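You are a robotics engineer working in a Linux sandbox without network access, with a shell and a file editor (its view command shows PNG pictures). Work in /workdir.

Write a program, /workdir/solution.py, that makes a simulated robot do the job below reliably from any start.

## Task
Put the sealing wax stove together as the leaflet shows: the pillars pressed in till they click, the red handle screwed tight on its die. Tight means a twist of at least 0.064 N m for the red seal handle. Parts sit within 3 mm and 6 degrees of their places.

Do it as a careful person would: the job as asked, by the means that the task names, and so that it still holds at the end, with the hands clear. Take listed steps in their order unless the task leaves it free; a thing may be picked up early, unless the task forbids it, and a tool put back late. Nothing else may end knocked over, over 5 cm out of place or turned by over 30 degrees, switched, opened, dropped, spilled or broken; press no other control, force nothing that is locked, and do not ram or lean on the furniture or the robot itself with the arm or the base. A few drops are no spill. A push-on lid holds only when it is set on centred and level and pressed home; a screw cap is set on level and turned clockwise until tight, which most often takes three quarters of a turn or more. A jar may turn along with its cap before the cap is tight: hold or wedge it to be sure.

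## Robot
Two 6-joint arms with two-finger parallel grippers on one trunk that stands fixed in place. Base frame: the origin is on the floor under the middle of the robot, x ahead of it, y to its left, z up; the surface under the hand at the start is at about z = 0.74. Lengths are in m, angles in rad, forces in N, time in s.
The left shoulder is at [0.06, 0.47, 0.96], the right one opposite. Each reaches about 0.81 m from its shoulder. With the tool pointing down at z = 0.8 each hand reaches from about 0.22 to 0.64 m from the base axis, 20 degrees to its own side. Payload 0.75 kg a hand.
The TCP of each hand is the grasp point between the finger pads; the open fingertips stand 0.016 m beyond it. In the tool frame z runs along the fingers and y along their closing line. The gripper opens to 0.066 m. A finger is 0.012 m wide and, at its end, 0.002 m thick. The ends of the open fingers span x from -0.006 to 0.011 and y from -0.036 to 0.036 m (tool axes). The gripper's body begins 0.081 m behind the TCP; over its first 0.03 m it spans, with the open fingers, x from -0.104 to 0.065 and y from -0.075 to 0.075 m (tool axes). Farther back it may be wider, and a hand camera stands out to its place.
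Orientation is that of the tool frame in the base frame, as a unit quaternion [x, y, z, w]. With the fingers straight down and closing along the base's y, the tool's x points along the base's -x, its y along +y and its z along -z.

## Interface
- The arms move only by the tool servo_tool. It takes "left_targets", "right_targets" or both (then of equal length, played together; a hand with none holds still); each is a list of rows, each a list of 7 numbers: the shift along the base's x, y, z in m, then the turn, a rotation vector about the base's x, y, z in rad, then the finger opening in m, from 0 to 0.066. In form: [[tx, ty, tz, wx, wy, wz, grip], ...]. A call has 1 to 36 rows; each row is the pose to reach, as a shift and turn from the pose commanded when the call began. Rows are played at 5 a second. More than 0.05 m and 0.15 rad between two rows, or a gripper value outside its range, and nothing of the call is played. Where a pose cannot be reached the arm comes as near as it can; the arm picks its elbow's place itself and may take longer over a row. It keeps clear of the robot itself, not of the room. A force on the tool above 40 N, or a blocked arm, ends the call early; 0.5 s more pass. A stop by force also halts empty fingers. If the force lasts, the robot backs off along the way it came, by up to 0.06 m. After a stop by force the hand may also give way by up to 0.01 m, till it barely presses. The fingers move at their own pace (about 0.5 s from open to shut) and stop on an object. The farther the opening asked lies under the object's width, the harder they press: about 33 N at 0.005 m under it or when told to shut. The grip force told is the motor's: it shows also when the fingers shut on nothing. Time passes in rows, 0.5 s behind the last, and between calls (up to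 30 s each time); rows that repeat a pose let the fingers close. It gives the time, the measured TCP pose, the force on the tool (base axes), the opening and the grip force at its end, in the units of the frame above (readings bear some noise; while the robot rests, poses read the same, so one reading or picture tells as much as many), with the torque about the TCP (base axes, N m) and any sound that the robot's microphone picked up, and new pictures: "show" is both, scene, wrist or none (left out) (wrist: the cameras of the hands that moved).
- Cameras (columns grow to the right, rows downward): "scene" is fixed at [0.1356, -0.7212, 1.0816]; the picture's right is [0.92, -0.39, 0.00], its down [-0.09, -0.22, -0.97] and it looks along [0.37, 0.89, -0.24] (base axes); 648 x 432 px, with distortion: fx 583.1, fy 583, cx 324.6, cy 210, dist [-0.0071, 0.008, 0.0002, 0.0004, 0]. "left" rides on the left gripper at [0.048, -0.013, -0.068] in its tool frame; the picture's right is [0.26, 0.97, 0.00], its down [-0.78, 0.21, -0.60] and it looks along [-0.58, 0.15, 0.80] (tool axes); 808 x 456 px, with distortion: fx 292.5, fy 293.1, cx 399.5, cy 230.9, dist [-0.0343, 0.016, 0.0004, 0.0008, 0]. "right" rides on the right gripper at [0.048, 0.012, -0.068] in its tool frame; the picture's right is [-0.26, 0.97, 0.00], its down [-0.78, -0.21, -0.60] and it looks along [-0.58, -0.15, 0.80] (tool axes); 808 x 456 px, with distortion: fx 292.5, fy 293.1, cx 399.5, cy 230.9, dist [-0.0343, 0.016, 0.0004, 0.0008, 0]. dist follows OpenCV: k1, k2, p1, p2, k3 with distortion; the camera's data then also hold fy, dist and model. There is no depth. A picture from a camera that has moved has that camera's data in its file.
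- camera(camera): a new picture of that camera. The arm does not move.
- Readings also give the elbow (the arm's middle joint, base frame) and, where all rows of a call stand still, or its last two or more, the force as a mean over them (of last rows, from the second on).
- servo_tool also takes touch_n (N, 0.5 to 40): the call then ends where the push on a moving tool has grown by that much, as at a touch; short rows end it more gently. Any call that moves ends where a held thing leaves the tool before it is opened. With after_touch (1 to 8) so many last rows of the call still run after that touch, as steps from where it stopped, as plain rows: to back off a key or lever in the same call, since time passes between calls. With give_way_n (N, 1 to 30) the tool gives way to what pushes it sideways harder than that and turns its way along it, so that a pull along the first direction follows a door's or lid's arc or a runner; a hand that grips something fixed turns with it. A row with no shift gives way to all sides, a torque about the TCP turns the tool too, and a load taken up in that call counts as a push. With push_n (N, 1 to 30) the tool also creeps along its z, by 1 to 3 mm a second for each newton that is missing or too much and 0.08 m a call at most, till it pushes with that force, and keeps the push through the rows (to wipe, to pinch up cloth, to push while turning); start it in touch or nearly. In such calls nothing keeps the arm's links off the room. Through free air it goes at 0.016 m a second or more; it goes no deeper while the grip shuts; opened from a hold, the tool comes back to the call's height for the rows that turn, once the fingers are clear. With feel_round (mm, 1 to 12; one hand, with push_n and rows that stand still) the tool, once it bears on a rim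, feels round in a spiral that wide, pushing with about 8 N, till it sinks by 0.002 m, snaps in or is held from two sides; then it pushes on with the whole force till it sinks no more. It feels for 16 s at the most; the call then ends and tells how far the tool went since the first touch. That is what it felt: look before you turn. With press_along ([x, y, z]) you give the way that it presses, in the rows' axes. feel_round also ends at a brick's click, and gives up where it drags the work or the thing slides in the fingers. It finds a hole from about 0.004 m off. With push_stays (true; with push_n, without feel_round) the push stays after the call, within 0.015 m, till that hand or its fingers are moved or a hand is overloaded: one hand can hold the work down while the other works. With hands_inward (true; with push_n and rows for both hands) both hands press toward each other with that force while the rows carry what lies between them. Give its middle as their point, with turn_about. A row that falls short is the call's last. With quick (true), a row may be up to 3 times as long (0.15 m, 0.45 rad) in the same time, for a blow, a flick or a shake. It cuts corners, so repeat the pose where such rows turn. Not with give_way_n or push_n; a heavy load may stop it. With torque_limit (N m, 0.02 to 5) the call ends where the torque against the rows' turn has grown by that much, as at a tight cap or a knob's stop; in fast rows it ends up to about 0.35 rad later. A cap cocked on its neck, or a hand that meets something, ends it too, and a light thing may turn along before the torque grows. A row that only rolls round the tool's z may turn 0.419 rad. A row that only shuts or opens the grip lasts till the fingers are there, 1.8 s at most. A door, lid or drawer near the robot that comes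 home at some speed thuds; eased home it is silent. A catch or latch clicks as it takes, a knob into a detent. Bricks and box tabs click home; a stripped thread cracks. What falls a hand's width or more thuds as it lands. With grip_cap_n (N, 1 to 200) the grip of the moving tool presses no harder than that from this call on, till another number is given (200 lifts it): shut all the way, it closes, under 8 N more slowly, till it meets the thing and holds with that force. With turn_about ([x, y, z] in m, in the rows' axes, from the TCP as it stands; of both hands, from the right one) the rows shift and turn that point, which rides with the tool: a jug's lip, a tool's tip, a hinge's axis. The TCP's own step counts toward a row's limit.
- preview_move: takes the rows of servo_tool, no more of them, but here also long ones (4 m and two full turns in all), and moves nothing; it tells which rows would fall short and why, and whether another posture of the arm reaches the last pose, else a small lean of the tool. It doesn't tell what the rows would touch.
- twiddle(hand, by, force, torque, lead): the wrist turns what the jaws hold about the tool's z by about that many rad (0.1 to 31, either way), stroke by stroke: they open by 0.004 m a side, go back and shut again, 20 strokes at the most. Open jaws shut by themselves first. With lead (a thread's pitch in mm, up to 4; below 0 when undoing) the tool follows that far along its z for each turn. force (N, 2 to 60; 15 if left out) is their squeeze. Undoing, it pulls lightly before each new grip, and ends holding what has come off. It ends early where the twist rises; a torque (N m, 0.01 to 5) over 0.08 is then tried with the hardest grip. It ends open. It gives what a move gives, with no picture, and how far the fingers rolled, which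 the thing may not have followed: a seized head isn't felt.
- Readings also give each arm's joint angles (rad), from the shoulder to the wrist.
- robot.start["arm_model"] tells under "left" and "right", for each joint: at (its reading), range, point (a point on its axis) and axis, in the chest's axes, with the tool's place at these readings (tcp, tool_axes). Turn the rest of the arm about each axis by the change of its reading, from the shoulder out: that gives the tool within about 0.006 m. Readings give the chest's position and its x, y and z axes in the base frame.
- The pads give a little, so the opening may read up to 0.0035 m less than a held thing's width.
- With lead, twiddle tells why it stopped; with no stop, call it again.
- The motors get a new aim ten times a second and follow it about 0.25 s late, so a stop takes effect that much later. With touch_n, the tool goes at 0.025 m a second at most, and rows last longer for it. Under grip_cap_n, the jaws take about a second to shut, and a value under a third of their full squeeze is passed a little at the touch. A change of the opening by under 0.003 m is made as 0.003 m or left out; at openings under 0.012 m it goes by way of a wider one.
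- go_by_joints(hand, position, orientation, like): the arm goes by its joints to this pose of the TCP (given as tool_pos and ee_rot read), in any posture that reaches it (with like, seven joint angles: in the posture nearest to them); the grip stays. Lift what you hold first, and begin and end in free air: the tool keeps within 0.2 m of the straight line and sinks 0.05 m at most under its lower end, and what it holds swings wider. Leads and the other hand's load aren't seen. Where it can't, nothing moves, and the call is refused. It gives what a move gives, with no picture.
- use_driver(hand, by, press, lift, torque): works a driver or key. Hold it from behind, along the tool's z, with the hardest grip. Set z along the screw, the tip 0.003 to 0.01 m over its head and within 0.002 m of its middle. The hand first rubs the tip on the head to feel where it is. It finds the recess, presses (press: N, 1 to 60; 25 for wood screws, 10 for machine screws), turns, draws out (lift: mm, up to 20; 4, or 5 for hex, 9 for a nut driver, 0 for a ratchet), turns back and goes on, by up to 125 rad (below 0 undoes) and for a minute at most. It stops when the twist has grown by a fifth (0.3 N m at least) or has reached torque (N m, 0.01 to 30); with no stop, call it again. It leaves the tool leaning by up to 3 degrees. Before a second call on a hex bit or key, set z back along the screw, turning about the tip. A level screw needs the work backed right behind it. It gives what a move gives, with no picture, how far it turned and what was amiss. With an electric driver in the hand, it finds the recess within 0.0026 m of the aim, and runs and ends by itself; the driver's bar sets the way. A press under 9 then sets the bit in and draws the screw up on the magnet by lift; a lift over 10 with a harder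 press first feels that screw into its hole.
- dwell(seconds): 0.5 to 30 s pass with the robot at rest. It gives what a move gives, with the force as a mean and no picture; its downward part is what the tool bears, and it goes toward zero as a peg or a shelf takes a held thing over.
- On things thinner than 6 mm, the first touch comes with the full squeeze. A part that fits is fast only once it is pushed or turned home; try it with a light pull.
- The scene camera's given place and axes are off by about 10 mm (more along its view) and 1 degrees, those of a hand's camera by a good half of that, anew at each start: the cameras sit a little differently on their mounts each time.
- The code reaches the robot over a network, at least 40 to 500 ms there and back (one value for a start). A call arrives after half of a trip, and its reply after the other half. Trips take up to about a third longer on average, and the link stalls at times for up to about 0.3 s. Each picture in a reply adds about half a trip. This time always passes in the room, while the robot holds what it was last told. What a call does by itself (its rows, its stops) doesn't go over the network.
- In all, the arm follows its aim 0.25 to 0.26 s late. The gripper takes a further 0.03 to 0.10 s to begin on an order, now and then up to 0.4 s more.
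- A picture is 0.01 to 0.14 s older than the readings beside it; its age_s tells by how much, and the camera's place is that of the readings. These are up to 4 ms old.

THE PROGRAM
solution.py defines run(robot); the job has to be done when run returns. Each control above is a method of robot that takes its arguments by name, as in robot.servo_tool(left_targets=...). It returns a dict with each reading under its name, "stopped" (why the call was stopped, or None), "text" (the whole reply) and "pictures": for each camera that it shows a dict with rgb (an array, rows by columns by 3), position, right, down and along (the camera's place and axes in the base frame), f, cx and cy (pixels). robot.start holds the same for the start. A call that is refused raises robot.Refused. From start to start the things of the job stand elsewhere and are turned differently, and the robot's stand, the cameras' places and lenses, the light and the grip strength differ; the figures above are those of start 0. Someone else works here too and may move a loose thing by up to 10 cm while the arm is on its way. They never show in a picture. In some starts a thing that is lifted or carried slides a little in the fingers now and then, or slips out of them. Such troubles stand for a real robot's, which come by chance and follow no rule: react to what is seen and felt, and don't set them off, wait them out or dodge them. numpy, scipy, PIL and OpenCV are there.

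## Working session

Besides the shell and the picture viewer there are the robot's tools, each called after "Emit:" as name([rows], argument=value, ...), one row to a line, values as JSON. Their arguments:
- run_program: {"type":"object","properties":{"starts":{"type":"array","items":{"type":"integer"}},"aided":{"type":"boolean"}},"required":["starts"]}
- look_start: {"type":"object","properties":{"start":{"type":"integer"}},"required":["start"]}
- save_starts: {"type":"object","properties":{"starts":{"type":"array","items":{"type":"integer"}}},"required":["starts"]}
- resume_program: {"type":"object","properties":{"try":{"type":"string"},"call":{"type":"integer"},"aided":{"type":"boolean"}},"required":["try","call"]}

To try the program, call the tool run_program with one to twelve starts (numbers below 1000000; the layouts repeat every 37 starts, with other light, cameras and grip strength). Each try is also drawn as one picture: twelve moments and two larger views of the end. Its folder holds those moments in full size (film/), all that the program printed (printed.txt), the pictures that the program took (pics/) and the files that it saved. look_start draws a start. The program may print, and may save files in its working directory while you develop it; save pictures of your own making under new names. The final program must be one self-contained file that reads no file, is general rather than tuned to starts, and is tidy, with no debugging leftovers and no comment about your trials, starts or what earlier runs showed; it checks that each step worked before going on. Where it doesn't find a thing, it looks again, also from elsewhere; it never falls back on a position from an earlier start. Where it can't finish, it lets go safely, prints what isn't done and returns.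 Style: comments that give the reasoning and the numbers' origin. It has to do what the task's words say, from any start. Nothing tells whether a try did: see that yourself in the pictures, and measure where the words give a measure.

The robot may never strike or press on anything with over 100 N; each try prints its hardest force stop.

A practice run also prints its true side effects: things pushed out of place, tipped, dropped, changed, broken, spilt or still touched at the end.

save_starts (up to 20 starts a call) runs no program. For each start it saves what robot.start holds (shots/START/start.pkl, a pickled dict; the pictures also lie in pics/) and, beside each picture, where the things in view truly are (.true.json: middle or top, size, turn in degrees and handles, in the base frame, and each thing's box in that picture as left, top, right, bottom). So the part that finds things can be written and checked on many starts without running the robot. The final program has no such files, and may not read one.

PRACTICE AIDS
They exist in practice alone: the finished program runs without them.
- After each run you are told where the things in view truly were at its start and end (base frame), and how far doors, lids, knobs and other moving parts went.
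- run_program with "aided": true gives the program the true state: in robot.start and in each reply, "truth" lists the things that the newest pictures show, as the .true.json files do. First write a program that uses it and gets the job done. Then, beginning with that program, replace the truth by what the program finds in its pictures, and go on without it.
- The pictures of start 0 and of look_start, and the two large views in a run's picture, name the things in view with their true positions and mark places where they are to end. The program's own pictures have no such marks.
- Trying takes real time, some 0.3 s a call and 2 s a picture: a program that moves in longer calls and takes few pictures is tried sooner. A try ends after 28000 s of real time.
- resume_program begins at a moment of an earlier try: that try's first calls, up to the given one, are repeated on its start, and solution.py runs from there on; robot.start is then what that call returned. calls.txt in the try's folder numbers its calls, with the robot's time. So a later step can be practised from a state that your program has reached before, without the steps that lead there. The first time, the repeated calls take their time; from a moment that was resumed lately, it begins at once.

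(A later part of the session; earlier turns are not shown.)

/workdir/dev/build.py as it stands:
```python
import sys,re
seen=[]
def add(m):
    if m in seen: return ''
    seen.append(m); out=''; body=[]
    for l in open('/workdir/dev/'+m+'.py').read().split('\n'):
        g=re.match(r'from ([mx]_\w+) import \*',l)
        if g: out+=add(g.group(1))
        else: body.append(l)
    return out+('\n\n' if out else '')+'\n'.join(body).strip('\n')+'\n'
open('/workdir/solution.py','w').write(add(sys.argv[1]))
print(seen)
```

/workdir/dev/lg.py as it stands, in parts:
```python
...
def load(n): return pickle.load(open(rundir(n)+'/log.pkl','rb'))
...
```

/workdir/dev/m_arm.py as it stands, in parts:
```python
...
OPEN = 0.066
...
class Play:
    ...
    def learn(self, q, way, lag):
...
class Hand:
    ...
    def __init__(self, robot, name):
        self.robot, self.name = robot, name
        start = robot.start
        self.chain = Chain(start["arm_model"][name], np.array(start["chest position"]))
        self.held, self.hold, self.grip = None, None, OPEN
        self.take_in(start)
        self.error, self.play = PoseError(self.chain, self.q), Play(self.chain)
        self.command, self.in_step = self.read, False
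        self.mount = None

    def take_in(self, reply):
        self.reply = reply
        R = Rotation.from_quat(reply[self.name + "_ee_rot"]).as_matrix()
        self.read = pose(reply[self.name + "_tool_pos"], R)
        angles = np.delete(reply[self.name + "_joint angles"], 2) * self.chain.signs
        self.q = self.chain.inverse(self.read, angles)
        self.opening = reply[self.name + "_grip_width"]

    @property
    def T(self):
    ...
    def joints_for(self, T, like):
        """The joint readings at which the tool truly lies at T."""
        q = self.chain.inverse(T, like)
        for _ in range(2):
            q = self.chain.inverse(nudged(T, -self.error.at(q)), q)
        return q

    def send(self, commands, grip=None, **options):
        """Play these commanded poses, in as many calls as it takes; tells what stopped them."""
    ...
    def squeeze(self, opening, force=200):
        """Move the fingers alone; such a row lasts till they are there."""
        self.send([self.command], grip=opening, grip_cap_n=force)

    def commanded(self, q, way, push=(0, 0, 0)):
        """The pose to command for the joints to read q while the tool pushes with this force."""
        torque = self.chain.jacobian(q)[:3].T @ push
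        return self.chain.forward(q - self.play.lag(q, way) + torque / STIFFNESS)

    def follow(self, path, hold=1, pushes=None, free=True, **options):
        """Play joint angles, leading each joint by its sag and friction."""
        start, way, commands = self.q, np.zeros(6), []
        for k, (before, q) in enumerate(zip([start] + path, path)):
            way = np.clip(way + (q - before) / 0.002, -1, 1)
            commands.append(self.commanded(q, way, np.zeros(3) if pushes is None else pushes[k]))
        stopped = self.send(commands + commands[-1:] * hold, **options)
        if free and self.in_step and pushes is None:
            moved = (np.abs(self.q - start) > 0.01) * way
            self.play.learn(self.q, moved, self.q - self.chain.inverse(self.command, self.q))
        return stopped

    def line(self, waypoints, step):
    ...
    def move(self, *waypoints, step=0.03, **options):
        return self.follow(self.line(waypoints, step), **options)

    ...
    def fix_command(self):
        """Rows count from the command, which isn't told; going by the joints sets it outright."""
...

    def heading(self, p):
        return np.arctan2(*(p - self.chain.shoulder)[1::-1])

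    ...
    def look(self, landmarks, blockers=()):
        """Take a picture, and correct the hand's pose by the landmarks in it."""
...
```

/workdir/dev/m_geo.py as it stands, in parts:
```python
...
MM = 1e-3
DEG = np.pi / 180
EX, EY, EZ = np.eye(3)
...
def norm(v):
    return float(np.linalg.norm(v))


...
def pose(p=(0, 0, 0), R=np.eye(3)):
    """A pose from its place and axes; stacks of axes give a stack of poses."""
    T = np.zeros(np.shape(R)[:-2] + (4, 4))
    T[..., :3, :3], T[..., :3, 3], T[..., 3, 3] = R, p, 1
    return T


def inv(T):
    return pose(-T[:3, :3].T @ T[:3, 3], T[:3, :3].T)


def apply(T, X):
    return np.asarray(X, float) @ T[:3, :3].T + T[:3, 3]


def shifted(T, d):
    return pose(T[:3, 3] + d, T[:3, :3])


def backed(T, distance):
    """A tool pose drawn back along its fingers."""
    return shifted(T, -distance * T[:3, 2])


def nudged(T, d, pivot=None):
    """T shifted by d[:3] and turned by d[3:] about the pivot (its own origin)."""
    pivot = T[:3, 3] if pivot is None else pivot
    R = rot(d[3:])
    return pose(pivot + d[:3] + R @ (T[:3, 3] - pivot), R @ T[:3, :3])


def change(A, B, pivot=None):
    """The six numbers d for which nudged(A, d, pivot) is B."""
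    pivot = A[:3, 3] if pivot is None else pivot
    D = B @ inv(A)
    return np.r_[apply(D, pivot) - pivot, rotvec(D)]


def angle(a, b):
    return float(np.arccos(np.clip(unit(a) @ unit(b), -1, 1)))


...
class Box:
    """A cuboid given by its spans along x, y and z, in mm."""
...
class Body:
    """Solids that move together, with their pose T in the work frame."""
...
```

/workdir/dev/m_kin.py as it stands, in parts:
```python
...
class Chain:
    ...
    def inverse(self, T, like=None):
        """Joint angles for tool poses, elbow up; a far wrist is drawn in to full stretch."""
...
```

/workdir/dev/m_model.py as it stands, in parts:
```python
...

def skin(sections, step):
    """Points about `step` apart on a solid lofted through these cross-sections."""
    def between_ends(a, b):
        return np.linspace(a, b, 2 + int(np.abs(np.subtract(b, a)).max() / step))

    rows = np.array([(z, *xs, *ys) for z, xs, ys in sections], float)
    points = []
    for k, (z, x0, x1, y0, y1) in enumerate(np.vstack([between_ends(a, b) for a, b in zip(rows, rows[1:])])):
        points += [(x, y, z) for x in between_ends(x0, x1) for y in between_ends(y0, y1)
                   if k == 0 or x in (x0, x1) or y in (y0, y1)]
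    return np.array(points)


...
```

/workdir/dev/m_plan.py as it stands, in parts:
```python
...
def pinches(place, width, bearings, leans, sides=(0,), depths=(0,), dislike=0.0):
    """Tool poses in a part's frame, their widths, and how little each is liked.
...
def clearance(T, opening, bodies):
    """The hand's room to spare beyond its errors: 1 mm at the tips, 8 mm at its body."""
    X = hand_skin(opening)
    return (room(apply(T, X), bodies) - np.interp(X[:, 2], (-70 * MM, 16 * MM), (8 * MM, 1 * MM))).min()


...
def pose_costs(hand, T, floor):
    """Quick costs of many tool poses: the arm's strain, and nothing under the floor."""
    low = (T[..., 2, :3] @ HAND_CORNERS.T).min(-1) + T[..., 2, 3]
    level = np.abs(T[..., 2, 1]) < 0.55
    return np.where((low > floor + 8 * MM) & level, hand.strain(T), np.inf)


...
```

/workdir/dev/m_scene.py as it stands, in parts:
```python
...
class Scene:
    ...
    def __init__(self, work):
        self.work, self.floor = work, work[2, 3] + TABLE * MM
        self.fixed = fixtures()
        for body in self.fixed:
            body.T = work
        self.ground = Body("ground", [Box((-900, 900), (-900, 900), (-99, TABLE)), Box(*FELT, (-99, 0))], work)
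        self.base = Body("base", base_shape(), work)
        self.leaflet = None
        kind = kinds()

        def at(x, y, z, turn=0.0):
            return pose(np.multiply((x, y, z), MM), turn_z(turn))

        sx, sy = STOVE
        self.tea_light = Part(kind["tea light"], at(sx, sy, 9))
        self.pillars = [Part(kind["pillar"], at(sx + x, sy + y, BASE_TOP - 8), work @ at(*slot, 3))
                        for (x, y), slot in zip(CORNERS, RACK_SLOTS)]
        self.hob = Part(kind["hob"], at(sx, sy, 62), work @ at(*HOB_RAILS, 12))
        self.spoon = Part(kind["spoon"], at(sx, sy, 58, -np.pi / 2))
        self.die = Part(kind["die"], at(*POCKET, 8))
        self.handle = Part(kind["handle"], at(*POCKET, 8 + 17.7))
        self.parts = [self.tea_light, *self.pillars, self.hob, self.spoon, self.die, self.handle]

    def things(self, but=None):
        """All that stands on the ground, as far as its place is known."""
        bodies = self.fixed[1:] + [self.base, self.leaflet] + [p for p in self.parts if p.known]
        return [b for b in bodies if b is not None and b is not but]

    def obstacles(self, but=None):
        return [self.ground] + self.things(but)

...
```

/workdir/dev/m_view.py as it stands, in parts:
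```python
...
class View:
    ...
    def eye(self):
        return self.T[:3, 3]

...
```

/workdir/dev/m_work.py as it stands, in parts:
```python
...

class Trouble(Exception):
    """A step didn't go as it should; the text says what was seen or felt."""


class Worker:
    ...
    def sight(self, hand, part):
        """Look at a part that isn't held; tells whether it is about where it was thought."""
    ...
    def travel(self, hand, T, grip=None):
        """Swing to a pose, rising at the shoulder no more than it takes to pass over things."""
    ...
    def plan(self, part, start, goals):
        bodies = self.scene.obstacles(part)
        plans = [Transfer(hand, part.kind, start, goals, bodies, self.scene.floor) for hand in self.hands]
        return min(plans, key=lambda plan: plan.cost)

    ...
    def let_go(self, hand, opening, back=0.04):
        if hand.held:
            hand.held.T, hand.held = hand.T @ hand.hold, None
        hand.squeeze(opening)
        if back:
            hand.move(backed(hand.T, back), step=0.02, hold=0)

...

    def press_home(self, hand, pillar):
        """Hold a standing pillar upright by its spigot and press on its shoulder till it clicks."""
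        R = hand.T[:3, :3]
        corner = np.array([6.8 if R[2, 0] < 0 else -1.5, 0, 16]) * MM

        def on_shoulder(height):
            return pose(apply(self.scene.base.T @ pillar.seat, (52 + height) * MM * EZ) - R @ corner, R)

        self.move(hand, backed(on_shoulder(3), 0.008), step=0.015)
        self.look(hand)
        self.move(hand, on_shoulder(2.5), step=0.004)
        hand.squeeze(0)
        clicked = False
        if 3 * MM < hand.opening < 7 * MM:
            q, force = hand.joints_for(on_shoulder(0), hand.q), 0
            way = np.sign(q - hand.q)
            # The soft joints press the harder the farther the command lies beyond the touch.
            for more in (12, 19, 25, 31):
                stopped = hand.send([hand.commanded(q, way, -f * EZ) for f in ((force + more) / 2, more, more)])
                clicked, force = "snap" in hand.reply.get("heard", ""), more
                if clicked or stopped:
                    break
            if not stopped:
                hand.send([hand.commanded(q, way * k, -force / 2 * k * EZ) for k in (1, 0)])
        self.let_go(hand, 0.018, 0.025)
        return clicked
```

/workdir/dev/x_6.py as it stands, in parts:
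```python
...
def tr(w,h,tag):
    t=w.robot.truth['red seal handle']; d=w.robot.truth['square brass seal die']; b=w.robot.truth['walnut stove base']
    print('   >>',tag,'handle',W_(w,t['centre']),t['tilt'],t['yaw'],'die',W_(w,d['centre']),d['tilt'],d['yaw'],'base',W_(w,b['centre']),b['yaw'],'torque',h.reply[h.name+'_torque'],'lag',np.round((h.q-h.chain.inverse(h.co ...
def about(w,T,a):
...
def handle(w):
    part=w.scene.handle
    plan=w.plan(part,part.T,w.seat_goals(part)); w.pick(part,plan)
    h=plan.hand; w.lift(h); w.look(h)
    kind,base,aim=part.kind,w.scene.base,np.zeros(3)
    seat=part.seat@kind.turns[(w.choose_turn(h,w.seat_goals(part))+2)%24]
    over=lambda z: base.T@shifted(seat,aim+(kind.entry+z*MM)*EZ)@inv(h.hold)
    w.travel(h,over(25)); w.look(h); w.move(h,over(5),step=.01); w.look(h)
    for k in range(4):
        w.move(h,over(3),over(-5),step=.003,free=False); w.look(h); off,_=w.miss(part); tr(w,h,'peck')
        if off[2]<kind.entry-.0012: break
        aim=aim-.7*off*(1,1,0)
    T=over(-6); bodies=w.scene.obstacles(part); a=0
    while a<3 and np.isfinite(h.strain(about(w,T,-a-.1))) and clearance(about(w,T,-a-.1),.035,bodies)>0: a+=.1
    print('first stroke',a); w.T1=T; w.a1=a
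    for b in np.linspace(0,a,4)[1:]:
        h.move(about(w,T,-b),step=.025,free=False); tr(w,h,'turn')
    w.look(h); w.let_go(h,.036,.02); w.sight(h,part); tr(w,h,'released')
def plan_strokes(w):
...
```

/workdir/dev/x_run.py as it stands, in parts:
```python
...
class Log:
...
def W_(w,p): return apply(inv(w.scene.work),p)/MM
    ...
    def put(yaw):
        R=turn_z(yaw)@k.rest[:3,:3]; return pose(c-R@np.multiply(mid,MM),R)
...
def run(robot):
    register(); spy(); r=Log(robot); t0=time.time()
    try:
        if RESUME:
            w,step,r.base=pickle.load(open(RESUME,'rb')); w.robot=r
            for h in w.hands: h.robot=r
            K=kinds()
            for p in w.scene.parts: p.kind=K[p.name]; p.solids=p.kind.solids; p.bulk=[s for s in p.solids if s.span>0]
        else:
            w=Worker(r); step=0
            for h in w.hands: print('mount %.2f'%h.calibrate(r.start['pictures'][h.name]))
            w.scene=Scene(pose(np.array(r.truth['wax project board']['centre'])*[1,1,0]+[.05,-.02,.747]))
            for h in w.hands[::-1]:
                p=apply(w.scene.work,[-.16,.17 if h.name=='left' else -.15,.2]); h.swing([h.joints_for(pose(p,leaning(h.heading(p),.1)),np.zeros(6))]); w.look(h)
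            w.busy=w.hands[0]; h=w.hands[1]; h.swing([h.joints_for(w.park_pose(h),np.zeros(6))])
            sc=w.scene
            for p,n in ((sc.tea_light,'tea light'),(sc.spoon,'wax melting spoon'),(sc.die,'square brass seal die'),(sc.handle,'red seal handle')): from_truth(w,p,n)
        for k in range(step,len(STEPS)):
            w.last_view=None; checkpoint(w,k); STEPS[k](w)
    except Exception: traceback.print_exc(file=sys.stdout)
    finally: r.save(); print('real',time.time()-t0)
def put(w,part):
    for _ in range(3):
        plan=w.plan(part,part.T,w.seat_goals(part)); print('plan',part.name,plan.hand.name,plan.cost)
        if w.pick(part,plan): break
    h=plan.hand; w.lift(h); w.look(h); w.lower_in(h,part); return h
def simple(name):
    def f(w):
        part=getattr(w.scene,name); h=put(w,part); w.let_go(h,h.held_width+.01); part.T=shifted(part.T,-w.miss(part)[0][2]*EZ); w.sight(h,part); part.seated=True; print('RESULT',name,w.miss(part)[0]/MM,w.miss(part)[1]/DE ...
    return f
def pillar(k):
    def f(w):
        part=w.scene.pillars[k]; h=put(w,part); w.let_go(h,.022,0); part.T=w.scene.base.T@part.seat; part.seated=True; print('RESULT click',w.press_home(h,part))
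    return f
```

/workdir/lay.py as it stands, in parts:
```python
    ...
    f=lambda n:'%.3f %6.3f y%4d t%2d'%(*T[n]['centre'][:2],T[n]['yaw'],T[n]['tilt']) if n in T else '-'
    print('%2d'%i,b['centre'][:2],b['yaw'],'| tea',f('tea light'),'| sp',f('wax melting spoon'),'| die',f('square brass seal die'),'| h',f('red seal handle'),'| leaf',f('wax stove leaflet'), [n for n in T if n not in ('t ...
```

View /workdir/runs/011_start2/film.png

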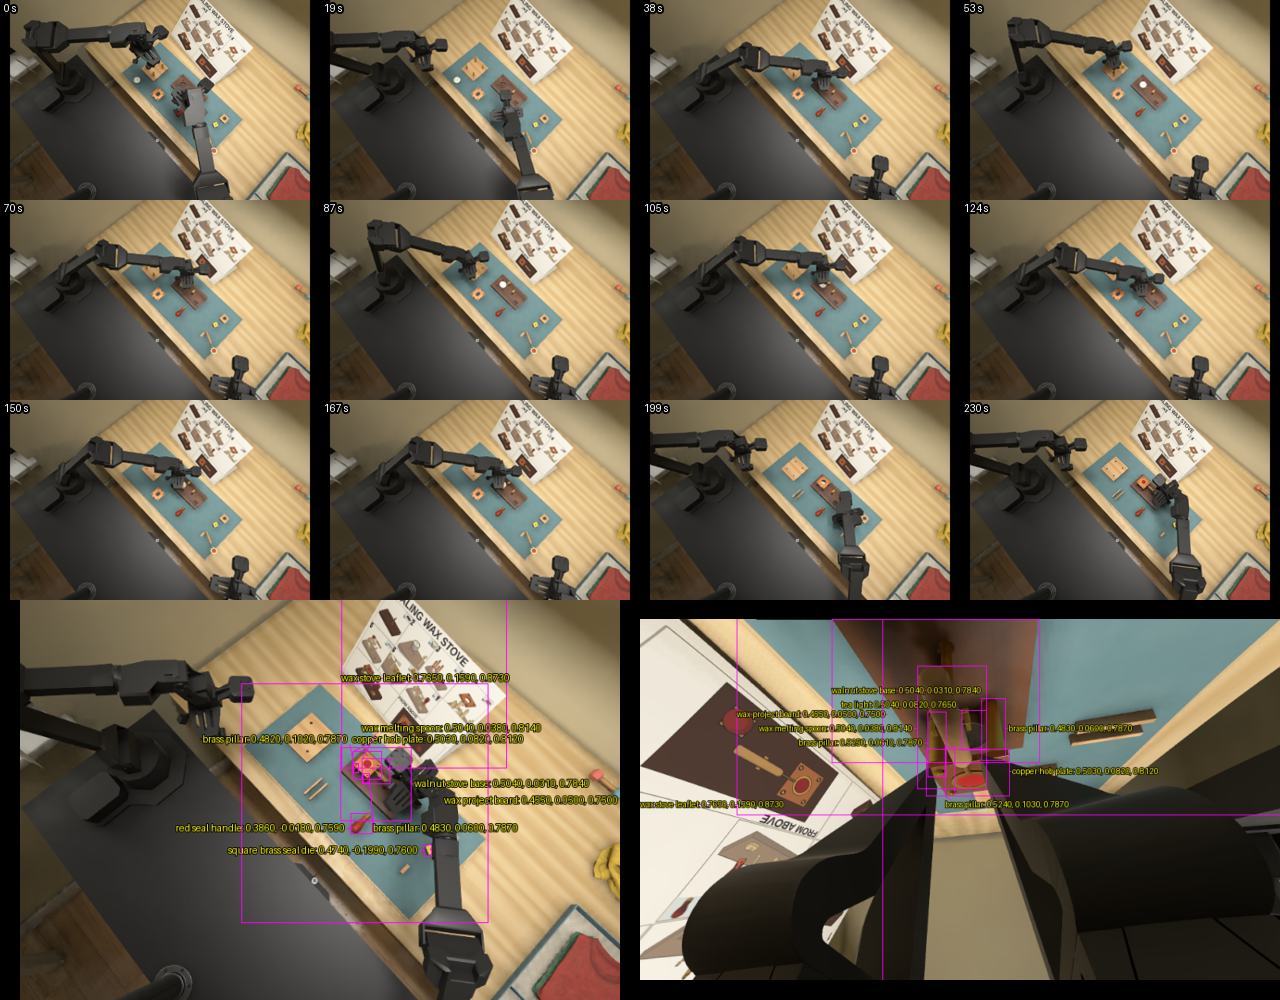

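```bash
cd /workdir; awk '/--- step 2/,/--- step 4/' runs/011_start5/printed.txt | tail -n +14 | cut -c1-170 | grep -v "^     sight" | sed -n '1,22p;44,62p'; echo; awk '/--- step 2/,/--- step 3/' runs/011_start2/printed.txt | tail -n 12 | cut -c1-170
```

```text
53 move l t55.9 off [-1.7 -2.6 -1.6 -0.1  0.2 -0.1] F [-13.5, 12.2, 0.5] g10.4 q [-0.7  0.9  0.9 -0.   1.   0.1]
54 look 75/0.95 inn [-0.3  0.3 -0.7  0.1  0.1  0. ] base 723/0.85 [ 0.1 -0.1  0.3 -0.1  0.1  0. ]
     held 174/0.83 slid [-0.   0.   0.1 -0.   0.1  0. ] miss [-2.3 -2.2 31.3] 0.2 true [19. 27. 71.] t0 y75.0
55 move l t57.8 off [-0.6  1.5 -5.   0.3  0.4 -0.2] F [-2.0, 1.4, 4.0] g10.4 q [-0.7  1.   0.9 -0.   1.   0.1]
56 look 0/0.00 inn [ 0. -0.  0. -0. -0. -0.] base 715/0.80 [ 0.4  0.1 -0.1 -0.   0.  -0.1]
     held 175/0.75 slid [ 0.1 -0.  -0.2 -0.  -0.1  0. ] miss [-1.4  1.7  8.5] 0.4 true [20. 30. 48.] t1 y75.0
57 move l t60.2 off [ 2.1 -0.6  4.9 -0.4 -0.5  0.1] F [6.8, -6.1, 10.8] g10.4 q [-0.7  1.   0.9 -0.   1.   0.1]
58 look 0/0.00 inn [ 0. -0.  0. -0. -0. -0.] base 737/0.80 [ 0.9 -0.1 -0.1  0.  -0.   0.1]
     held 174/0.79 slid [-0.   0.  -0.1 -0.   0.4  0. ] miss [ 2.  -0.6  8.5] 0.2 true [23. 28. 48.] t0 y75.0
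59 move l t62.7 off [ 0.2  0.5 -1.5 -0.  -0.1  0.1] F [-12.5, 10.8, 3.3] g10.4 q [-0.7  1.   0.9 -0.   0.9  0.1]
60 look 0/0.00 inn [ 0. -0.  0. -0. -0. -0.] base 710/0.81 [ 0.3  0.2  0.3 -0.   0.1  0. ]
     held 144/0.78 slid [-0.   0.  -0.1 -0.1 -0.3  0. ] miss [-0.5  0.6  1.7] 0.5 true [21. 29. 41.] t0 y75.0
61 grip l t64.2 off [-1.1  0.8 -3.   0.4  0.3 -0. ] F [-12.2, 10.5, 3.5] g21.4 q [-0.7  1.   0.9 -0.   0.9  0.1]
62 move l t65.8 off [ 1.7 -1.8  5.  -0.3 -0.4 -0.1] F [2.0, -1.0, -6.3] g21.4 q [-0.7  0.9  0.9 -0.   1.   0.1]
63 look 102/0.96 inn [-0.2 -0.1 -0.  -0.   0.   0. ] base 635/0.85 [ 0.1 -0.1  0.1 -0.1  0.  -0. ]
64 move l t68.1 off [-0.9  0.8  0.1 -0.   0.  -0. ] F [0.5, 0.0, 3.3] g21.4 q [-0.7  0.9  0.9 -0.   1.   0.1]
65 grip l t69.2 off [-1.   0.7 -2.8  0.3  0.4  0. ] F [-12.7, 11.3, 1.2] g10.4 q [-0.7  0.9  0.9 -0.   1.   0.1]
66 grip l t70.4 off [ 0.  -0.1 -2.  -0.1 -0.1 -0. ] F [4.4, -5.4, 2.1] g18.5 q [-0.7  0.9  0.9 -0.   1.   0.1]
67 move l t71.6 off [-0.8  1.2 -0.7  0.3  0.  -0.1] F [15.1, -13.8, -2.8] g18.5 q [-0.7  0.9  0.9 -0.   1.   0.1]
RESULT click False
--- step 3 call 67 t 71.6
plan pillar left 0.0250565425281428
85 move l t92.9 off [ 0.8 -0.5 -1.5 -0.  -0.2  0. ] F [1.0, -1.5, 3.8] g21.4 q [-0.7  0.9  0.9  0.   1.1 -0.1]
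86 grip l t94.1 off [ 0.3  0.2  0.2 -0.1  0.   0.1] F [-8.5, 6.3, 3.7] g4.7 q [-0.7  0.9  0.9  0.   1.1 -0.1]
92 grip l t101.8 off [ 1.6 -0.4  1.6  0.  -0.4  0. ] F [-11.5, 9.6, 0.5] g17.6 q [-0.7  0.9  0.9  0.   1.1 -0.1]
93 move l t103.0 off [ 0.9  0.2  1.7 -0.1 -0.2 -0. ] F [15.6, -12.2, -3.1] g17.6 q [-0.7  0.8  0.9  0.   1.1 -0.1]
RESULT click False
--- step 4 call 93 t 103.0

60 look 0/0.00 inn [ 0.  0.  0.  0. -0. -0.] base 591/0.83 [-0.3 -0.3  0.7 -0.1  0.   0.1]
     held 143/0.80 slid [ 0.   0.  -0.1 -0.  -0.5  0. ] miss [-0.4  0.3  2.6] 0.5 true [21. 29. 42.] t0 y75.0
61 grip l t68.1 off [-0.4  0.3 -0.4  0.2  0.2  0. ] F [-5.4, 4.8, -0.7] g21.7 q [-0.7  0.9  1.1 -0.   0.8  0.1]
62 move l t69.6 off [ 1.4 -0.9  3.4 -0.3 -0.1 -0.1] F [0.6, -1.8, -7.3] g21.7 q [-0.7  0.8  1.  -0.   0.9  0.1]
63 look 97/0.99 inn [ 0.   0.1 -0.1  0.1 -0.  -0.1] base 561/0.85 [-0.4 -0.2  0.5 -0.   0.   0. ]
64 move l t71.7 off [ 1.7 -0.7  1.8 -0.2 -0.3 -0.1] F [-10.5, 9.0, 3.0] g21.7 q [-0.7  0.9  1.  -0.   0.9  0.1]
65 grip l t72.9 off [ 0.1 -0.6  0.  -0.1  0.  -0. ] F [-10.2, 8.9, 3.1] g4.6 q [-0.7  0.9  1.  -0.   0.9  0.1]
66    !! snap None
68 grip l t76.7 off [ 0.1 -0.2  0.2 -0.  -0.1  0. ] F [3.9, -3.3, -0.6] g17.5 q [-0.7  0.9  1.  -0.   0.9  0.1]
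69 move l t77.8 off [-1.2  0.4 -0.4  0.2  0.2  0. ] F [15.1, -13.1, -4.1] g17.5 q [-0.7  0.8  1.1 -0.   0.9  0.1]
RESULT click True
--- step 3 call 69 t 77.8
```

```bash
cd /workdir; cat > dev/pr.py <<'E'
import pickle,sys,numpy as np
np.set_printoptions(precision=1,suppress=True,linewidth=200)
d,a,b=sys.argv[1],int(sys.argv[2]),int(sys.argv[3]); what=sys.argv[4] if len(sys.argv)>4 else 'pillar'
base,rec=pickle.load(open('/workdir/runs/'+d+'/log.pkl','rb'))
for i in range(a,b+1):
    n,k,o,t=rec[i-base]
    if n!='servo_tool': print(i,n); continue
    h='left' if 'left_targets' in k else 'right'
    p=np.array(o[h+'_tool_pos']); c=[x for x in o.get('truth') or [] if what in x['name']]
    tr=min(c,key=lambda x:np.linalg.norm(np.array(x['centre'])-p)) if c else None
    print(i,h[0],len(k[h+'_targets']),np.array(k[h+'_targets'][-1])[:3]*1e3,'pos',p*1e3,'F',o[h+'_contact_force'],'g%.1f'%(o[h+'_grip_width']*1e3),o.get('heard',''),o['stopped'] or '',(tr['centre'],tr['tilt']) if tr else '')
E
python dev/pr.py 011_start5 56 67; python dev/pr.py 011_start5 82 93;  python dev/pr.py 011_start5 111 119
```

```text
56 camera
57 l 6 [-0.4 -1.7 -8.2] pos [529.2  50.5 807.7] F [6.8, -6.1, 10.8] g10.4   ([0.528, 0.058, 0.795], 0)
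58 camera
59 l 6 [-1.4  0.2 -0. ] pos [526.1  52.1 801.2] F [-12.5, 10.8, 3.3] g10.4   ([0.526, 0.059, 0.788], 0)
60 camera
61 l 1 [0. 0. 0.] pos [525.   52.9 798.1] F [-12.2, 10.5, 3.5] g21.4   ([0.526, 0.059, 0.788], 0)
62 l 4 [ 5.3 -2.  67.6] pos [526.5  51.8 844.8] F [2.0, -1.0, -6.3] g21.4   ([0.526, 0.059, 0.788], 0)
63 camera
64 l 5 [ -4.2   2.8 -38.5] pos [525.4  52.7 831.4] F [0.5, 0.0, 3.3] g21.4   ([0.526, 0.059, 0.788], 0)
65 l 1 [-0. -0. -0.] pos [524.4  53.4 828.5] F [-12.7, 11.3, 1.2] g10.4   ([0.526, 0.059, 0.788], 0)
66 l 1 [-0.  0. -0.] pos [524.4  53.3 826.5] F [4.4, -5.4, 2.1] g18.5   ([0.526, 0.059, 0.788], 0)
67 l 2 [-5.3  5.7 39.5] pos [519.   59.1 849.9] F [15.1, -13.8, -2.8] g18.5   ([0.526, 0.059, 0.788], 0)
82 l 1 [ 0.  0. -0.] pos [525.1  96.2 797.8] F [-12.5, 10.6, 1.8] g21.4   ([0.526, 0.101, 0.788], 0)
83 l 4 [ 5.7 -4.2 64.7] pos [528.9  93.8 842.5] F [2.6, -2.4, -6.7] g21.4   ([0.526, 0.101, 0.788], 0)
84 camera
85 l 5 [ -3.9   3.7 -36.7] pos [529.3  93.4 829. ] F [1.0, -1.5, 3.8] g21.4   ([0.526, 0.101, 0.788], 0)
86 l 1 [ 0. -0. -0.] pos [529.6  93.6 829.2] F [-8.5, 6.3, 3.7] g4.7   ([0.526, 0.101, 0.788], 1)
87 l 3 [-6.4  2.  -2.9] pos [527.3  95.1 828.9] F [11.5, -10.5, 7.3] g4.7   ([0.525, 0.102, 0.788], 4)
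88 l 3 [ -5.6   3.5 -13. ] pos [525.7  96.1 828. ] F [9.7, -7.8, 14.0] g4.7   ([0.524, 0.102, 0.788], 7)
89 l 3 [ -4.9   3.2 -11. ] pos [523.8  97.4 827.6] F [-5.0, 3.8, 17.1] g4.7   ([0.523, 0.103, 0.788], 9)
90 l 3 [ -5.1   3.3 -10.8] pos [523.8  97.4 827.4] F [3.8, -2.9, 23.5] g4.7   ([0.522, 0.103, 0.788], 9)
91 l 2 [ 24.6 -14.5  49.2] pos [529.2  94.2 834. ] F [-13.8, 10.3, 0.5] g4.7   ([0.526, 0.101, 0.793], 2)
92 l 1 [ 0. -0.  0.] pos [530.8  93.8 835.6] F [-11.5, 9.6, 0.5] g17.6   ([0.526, 0.101, 0.788], 0)
93 l 2 [-3.5  3.2 40. ] pos [527.9  96.4 861.9] F [15.6, -12.2, -3.1] g17.6   ([0.526, 0.101, 0.788], 0)
111 l 4 [ 5.1 -4.5 62.4] pos [484.   53.  839.8] F [2.8, -2.8, -6.8] g22.5   ([0.484, 0.059, 0.788], 0)
112 camera
113 l 4 [ -1.5   0.2 -29.1] pos [483.5  52.4 830.6] F [-8.6, 8.4, 2.8] g22.5   ([0.484, 0.059, 0.788], 0)
114 l 1 [0. 0. 0.] pos [483.8  51.8 830.8] F [-4.5, 4.5, 3.0] g4.7   ([0.484, 0.059, 0.788], 1)
115 l 3 [-10.4  12.  -28.6] pos [482.5  53.6 829.6] F [-1.6, 1.8, 17.3] g4.7   ([0.483, 0.06, 0.788], 3)
116 l 3 [ -5.6   5.6 -13. ] pos [482.6  53.3 829. ] F [3.5, -4.4, 21.9] g4.7 snap  ([0.483, 0.06, 0.787], 1)
117 l 2 [ 16.6 -17.6  48.3] pos [482.8  53.1 829.5] F [4.2, -3.5, 1.1] g4.7   ([0.483, 0.06, 0.787], 0)
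118 l 1 [ 0. -0.  0.] pos [483.7  52.  830. ] F [4.0, -2.8, -1.4] g17.6   ([0.483, 0.06, 0.787], 0)
119 l 2 [-5.7  6.1 32.3] pos [479.1  56.4 855.4] F [12.5, -11.4, -4.0] g17.6   ([0.483, 0.06, 0.787], 0)
```

```bash
cd /workdir/dev; python - <<'E'
import re
def sub(f,a,b):
    s=open(f).read(); assert s.count(a)==1,(f,a,s.count(a)); open(f,'w').write(s.replace(a,b))
sub('m_arm.py','''        stopped = self.send(commands + commands[-1:] * hold, **options)
        if free and self.in_step and pushes is None:
            moved = (np.abs(self.q - start) > 0.01) * way
            self.play.learn(self.q, moved, self.q - self.chain.inverse(self.command, self.q))
        return stopped
''','''        if not settle:
            return self.send(commands, **options)
        # A joint left at the edge of its friction creeps on, so the lead is taken back on arrival.
        stopped = self.send(commands + commands[-1:] * 2 + [self.commanded(path[-1], np.zeros(6))], **options)
        if free and self.in_step:
            moved = (np.abs(self.q - start) > 0.01) * way
            self.play.learn(self.q, moved, self.q - self.chain.inverse(commands[-1], self.q))
        return stopped
''')
sub('m_arm.py','def follow(self, path, hold=1, pushes=None, free=True, **options):','def follow(self, path, settle=True, push=(0, 0, 0), free=True, **options):')
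sub('m_arm.py','''        for k, (before, q) in enumerate(zip([start] + path, path)):
''','''        for before, q in zip([start] + path, path):
''')
sub('m_arm.py','np.zeros(3) if pushes is None else pushes[k]','push')
sub('m_arm.py','''        self.opening = reply[self.name + "_grip_width"]
''','''        self.opening = reply[self.name + "_grip_width"]
        self.heard += reply.get("heard", "") + " "
''')
sub('m_arm.py','self.held, self.hold, self.grip = None, None, OPEN','self.held, self.hold, self.grip, self.heard = None, None, OPEN, ""')
sub('m_arm.py','''    def heading(self, p):''','''    def centred(self, point):
        """The tool's pose, moved along its closing line till this point is midway between the pads."""
        T = self.T
        return shifted(T, T[:3, 1] * (T[:3, 1] @ (point - T[:3, 3])))

    def heading(self, p):''')
s=open('m_work.py').read().replace('hold=0','settle=False'); open('m_work.py','w').write(s)
sub('m_scene.py','''        self.base = Body("base"''','''        self.deck = Body("deck", [Box(*DECK)])
        self.base = Body("base"''')
sub('m_scene.py','return [self.ground] + self.things(but)','return [self.ground, self.deck] + self.things(but)')
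sub('m_model.py','''def skin(sections, step):''','''# The deck that the arms stand on, in the robot's frame, with 12 mm to spare.
DECK = ((-300, 207), (-700, 700), (600, 849))


def skin(sections, step):''')
s=open('m_work.py').read(); i=s.index('    def press_home')
s=s[:i]+'''    # ---- pressing

    def press_home(self, hand, pillar):
        """Hold a standing pillar upright by its spigot and press on its shoulder till it clicks."""
        R, height = hand.T[:3, :3], 3.5
        corner = np.array([6.8 if R[2, 0] < 0 else -1.5, 0, 16]) * MM

        def shoulder(above=0.0):
            return apply(self.scene.base.T @ pillar.seat, (52 + above) * MM * EZ)

        self.move(hand, backed(pose(shoulder(height) - R @ corner, R), 0.006), step=0.015)
        for _ in range(5):
            self.look(hand)
            self.move(hand, pose(shoulder(height) - R @ corner, R), step=0.004)
            hand.squeeze(0)
            if 3 * MM < hand.opening < 7 * MM:
                T = hand.centred(shoulder())
                self.bear_down(hand, shifted(T, (shoulder() - apply(T, corner)) * EZ))
            else:
                # Shut on the body is too low, shut on nothing too high.
                height += 1.5 if hand.opening > 7 * MM else -1.5
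            hand.squeeze(0.018)
            if "snap" in hand.heard:
                break
            self.move(hand, backed(hand.T, 0.005), step=0.004)
        self.move(hand, backed(hand.T, 0.025), step=0.02, settle=False)
        if "snap" not in hand.heard:
            raise Trouble("a pillar didn't click")

    def bear_down(self, hand, T):
        """Press ever harder at this pose till something clicks, then ease off.

        The soft joints press the harder the farther the command lies beyond the
        touch.  They also give sideways, which tilts the pillar; the aim makes up for it.
        """
        q, way, aim = hand.joints_for(T, hand.q), np.eye(6)[1], np.zeros(3)
        for force in (4, 8, 12, 15, 18, 21, 24, 26, 28, 30, 30, 30):
            if hand.send([shifted(hand.commanded(q, way, -force * EZ), aim)]):
                return
            if "snap" in hand.heard:
                break
            aim -= (hand.T - T)[:3, 3] * (1, 1, 0)
        hand.send([shifted(hand.commanded(q, way * k, -force * k * EZ), aim * k) for k in (0.6, 0.3, 0)])

    # ---- screwing

    def round_handle(self, T, turn):
        """A tool pose carried clockwise round the upright handle's axis."""
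        axis = self.scene.base.T @ self.scene.handle.seat
        return nudged(T, np.r_[0, 0, 0, -turn * EZ], axis[:3, 3])

    def sweeps(self, hand, T):
        """Poses all round the handle, from T on, and how far the hand can turn from each."""
        scene, step = self.scene, 5 * DEG
        poses = np.array([self.round_handle(T, k * step) for k in range(72)])
        q, bodies = hand.chain.inverse(poses @ inv(hand.T) @ hand.read), scene.obstacles(scene.handle)
        fine = (pose_costs(hand, poses, scene.floor) < 1.6) & (np.abs(q - np.roll(q, 1, 0)).max(1) < 0.3)
        fine[fine] = [clearance(P, STROKE_GAPE, bodies) > 0 for P in poses[fine]]
        return poses, np.array([np.argmin(np.r_[np.roll(fine, -k), False]) - 1 for k in range(72)]) * step

    def plan_strokes(self):
        """The hand, first pose and sweep of the longest strokes; a steep hand is the steadier."""
        seat, plans = self.scene.base.T @ shifted(self.scene.handle.seat, 2 * MM * EZ), []
        for hand, lean in product(self.hands, range(10, 65, 5)):
            poses, sweeps = self.sweeps(hand, seat @ pinches((0, 0, 54), 0, [0], [lean])[0][0])
            sweeps = np.minimum(sweeps, 150 * DEG)
            plans.append((sweeps.max() - 1.5 * lean * DEG, hand, poses[sweeps.argmax()], sweeps.max()))
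        return max(plans, key=lambda plan: plan[0])[1:]

    def stroke(self, hand, sweep, twist):
        """Turn the gripped handle; tells how far it went and whether the twist rose by so much."""
        T = hand.centred((self.scene.base.T @ self.scene.handle.seat)[:3, 3])
        turns = np.linspace(0, sweep, 2 + int(sweep / 0.11))[1:]
        # One newton downward keeps the die on the floor of its pocket.
        stopped = hand.move(*[self.round_handle(T, a) for a in turns], settle=False, push=-EZ, torque_limit=twist)
        return -change(T, hand.T)[5], bool(stopped) and "torque" in stopped
'''
s=s.replace('''class Trouble''','''STROKE_GAPE = 0.036  # 5 mm a side round the handle's bulb


class Trouble''')
open('m_work.py','w').write(s)
E
cat > x_8.py <<'E'
from x_run import *
RESUME=None
def tr(w,h,tag):
    t=w.robot.truth['red seal handle']; d=w.robot.truth['square brass seal die']; b=w.robot.truth['walnut stove base']
    print('   >>',tag,'handle',W_(w,t['centre']),t['tilt'],t['yaw'],'die',W_(w,d['centre']),d['tilt'],d['yaw'],'base',W_(w,b['centre']),b['yaw'],'torque',h.reply[h.name+'_torque'],'lag',np.round((h.q-h.chain.inverse(h.command,h.q))*1e3),h.reply[h.name+'_finger_force'])
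def handle(w):
    part=w.scene.handle; h=put(w,part); tr(w,h,'set')
    a=w.sweeps(h,h.T)[1][0]; print('first',a/DEG)
    if a>0: print(w.stroke(h,a,.1))
    tr(w,h,'first'); w.let_go(h,.036,.02); w.sight(h,part); tr(w,h,'released')
def screw(w):
    part=w.scene.handle; h,T,a=w.plan_strokes(); print('strokes',h.name,a/DEG,angle(T[:3,2],-EZ)/DEG)
    w.travel(h,backed(T,.04),.036); w.sight(h,part); w.move(h,T,step=.015); total=0
    def back(done):
        if not h.in_step: w.move(h,backed(h.T,.04),step=.02); h.fix_command(); w.travel(h,backed(T,.03)); w.sight(h,part); w.move(h,T,step=.015)
        else: w.move(h,*[w.round_handle(T,b) for b in np.linspace(done,0,2+int(done/.115))[1:]])
    for k in range(20):
        h.squeeze(0); tr(w,h,'shut')
        done,tight=w.stroke(h,a,.1); total+=done; tr(w,h,'stroke %.0f %.0f %s'%(done/DEG,total/DEG,tight))
        h.squeeze(.036); tr(w,h,'open'); back(done)
        if tight and total>10: break
    for lim in (.1,.15,.2):
        h.squeeze(0); tr(w,h,'shut'); done,tight=w.stroke(h,.7,lim); tr(w,h,'limit %.2f %.0f %s'%(lim,done/DEG,tight)); h.squeeze(.036); tr(w,h,'open'); back(done)
    for cap in (5,10,16,24,200):
        h.squeeze(0,cap); tr(w,h,'shut %d'%cap); done,tight=w.stroke(h,.6,5); tr(w,h,'cap %.0f %s'%(done/DEG,tight)); h.squeeze(.036); tr(w,h,'open'); back(done)
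        if 'crack' in h.heard: break
    w.move(h,backed(h.T,.05)); w.sight(h,part)
STEPS=[pillar(0),pillar(1),simple('die'),handle,screw]
E
sed -i 's/part=w.scene.pillars\[k\]; h=put(w,part);/part=w.scene.pillars[k]; [setattr(h,"heard","") for h in w.hands]; h=put(w,part);/' x_run.py
python build.py x_8; cat k1.py | head -20; cat ../lay.py | head -30
```

```text
['x_8', 'x_run', 'm_work', 'm_scene', 'm_plan', 'm_arm', 'm_kin', 'm_fit', 'm_model', 'm_view', 'm_geo']
from g4 import *
from kin0 import *
from scipy.optimize import least_squares
def toolpose(o,h): return pose(o[h+'_tool_pos'],Rot.from_quat(o[h+'_ee_rot']).as_matrix())
M=L[0][2]['arm_model']; s=[0,1,3,4,5,6]
NOM={'left':pose(np.array([47.5,-12.6,-67.44])*MM,rot([-0.544,-0.4184,1.264])),'right':pose(np.array([47.35,12.6,-67.95])*MM,rot([-0.4479,-0.5824,1.7596]))}
HE={'left':[-6.57,8.81,8.64,.44,-.56,-.2],'right':[1.43,-.38,-3.26,.01,.7,-.19]}
U=np.repeat([MM,DEG],3)
for h in('left','right'):
    X=nudged(NOM[h],np.array(HE[h])*U); qp=None; print(h)
    for k,(n,kw,o,t) in enumerate(L):
        q=np.array(o[h+'_joint angles'])
        if k in T4 and h+'_targets' in kw:
            Tt=shifted(T4[k]@inv(X),O); Tr=toolpose(o,h); qr=ik(M[h],Tr[:3,3],Tr[:3,:3],q); qt=ik(M[h],Tt[:3,3],Tt[:3,:3],q)
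            told=change(NOM[h],inv(Tr)@view(L,k,h).told)/U
            print(k,'q',np.round(q[s],2),'dir',np.sign(np.round((q-qp)[s],2)).astype(int),'tool',np.round(change(Tr,Tt)/U,1),'dq',np.round((qt-qr)[s]*1e3).astype(int),'told',np.round(told[:3],1))
        qp=q
import json,pickle,numpy as np
for i in list(range(39))+[74]:
    T={}
    for c in ['scene','left','right']:
        for x in json.load(open(f'/workdir/shots/{i}/pics/000_{c}.true.json'))['things']: T[x['name']]=x
    s=pickle.load(open(f'shots/{i}/start.pkl','rb'))
    b=T['wax project board']
    f=lambda n:'%.3f %6.3f y%4d t%2d'%(*T[n]['centre'][:2],T[n]['yaw'],T[n]['tilt']) if n in T else '-'
    print('%2d'%i,b['centre'][:2],b['yaw'],'| tea',f('tea light'),'| sp',f('wax melting spoon'),'| die',f('square brass seal die'),'| h',f('red seal handle'),'| leaf',f('wax stove leaflet'), [n for n in T if n not in ('tea light','wax melting spoon','square brass seal die','red seal handle','wax stove leaflet','wax project board','brass pillar','copper hob plate','walnut stove base')])
```

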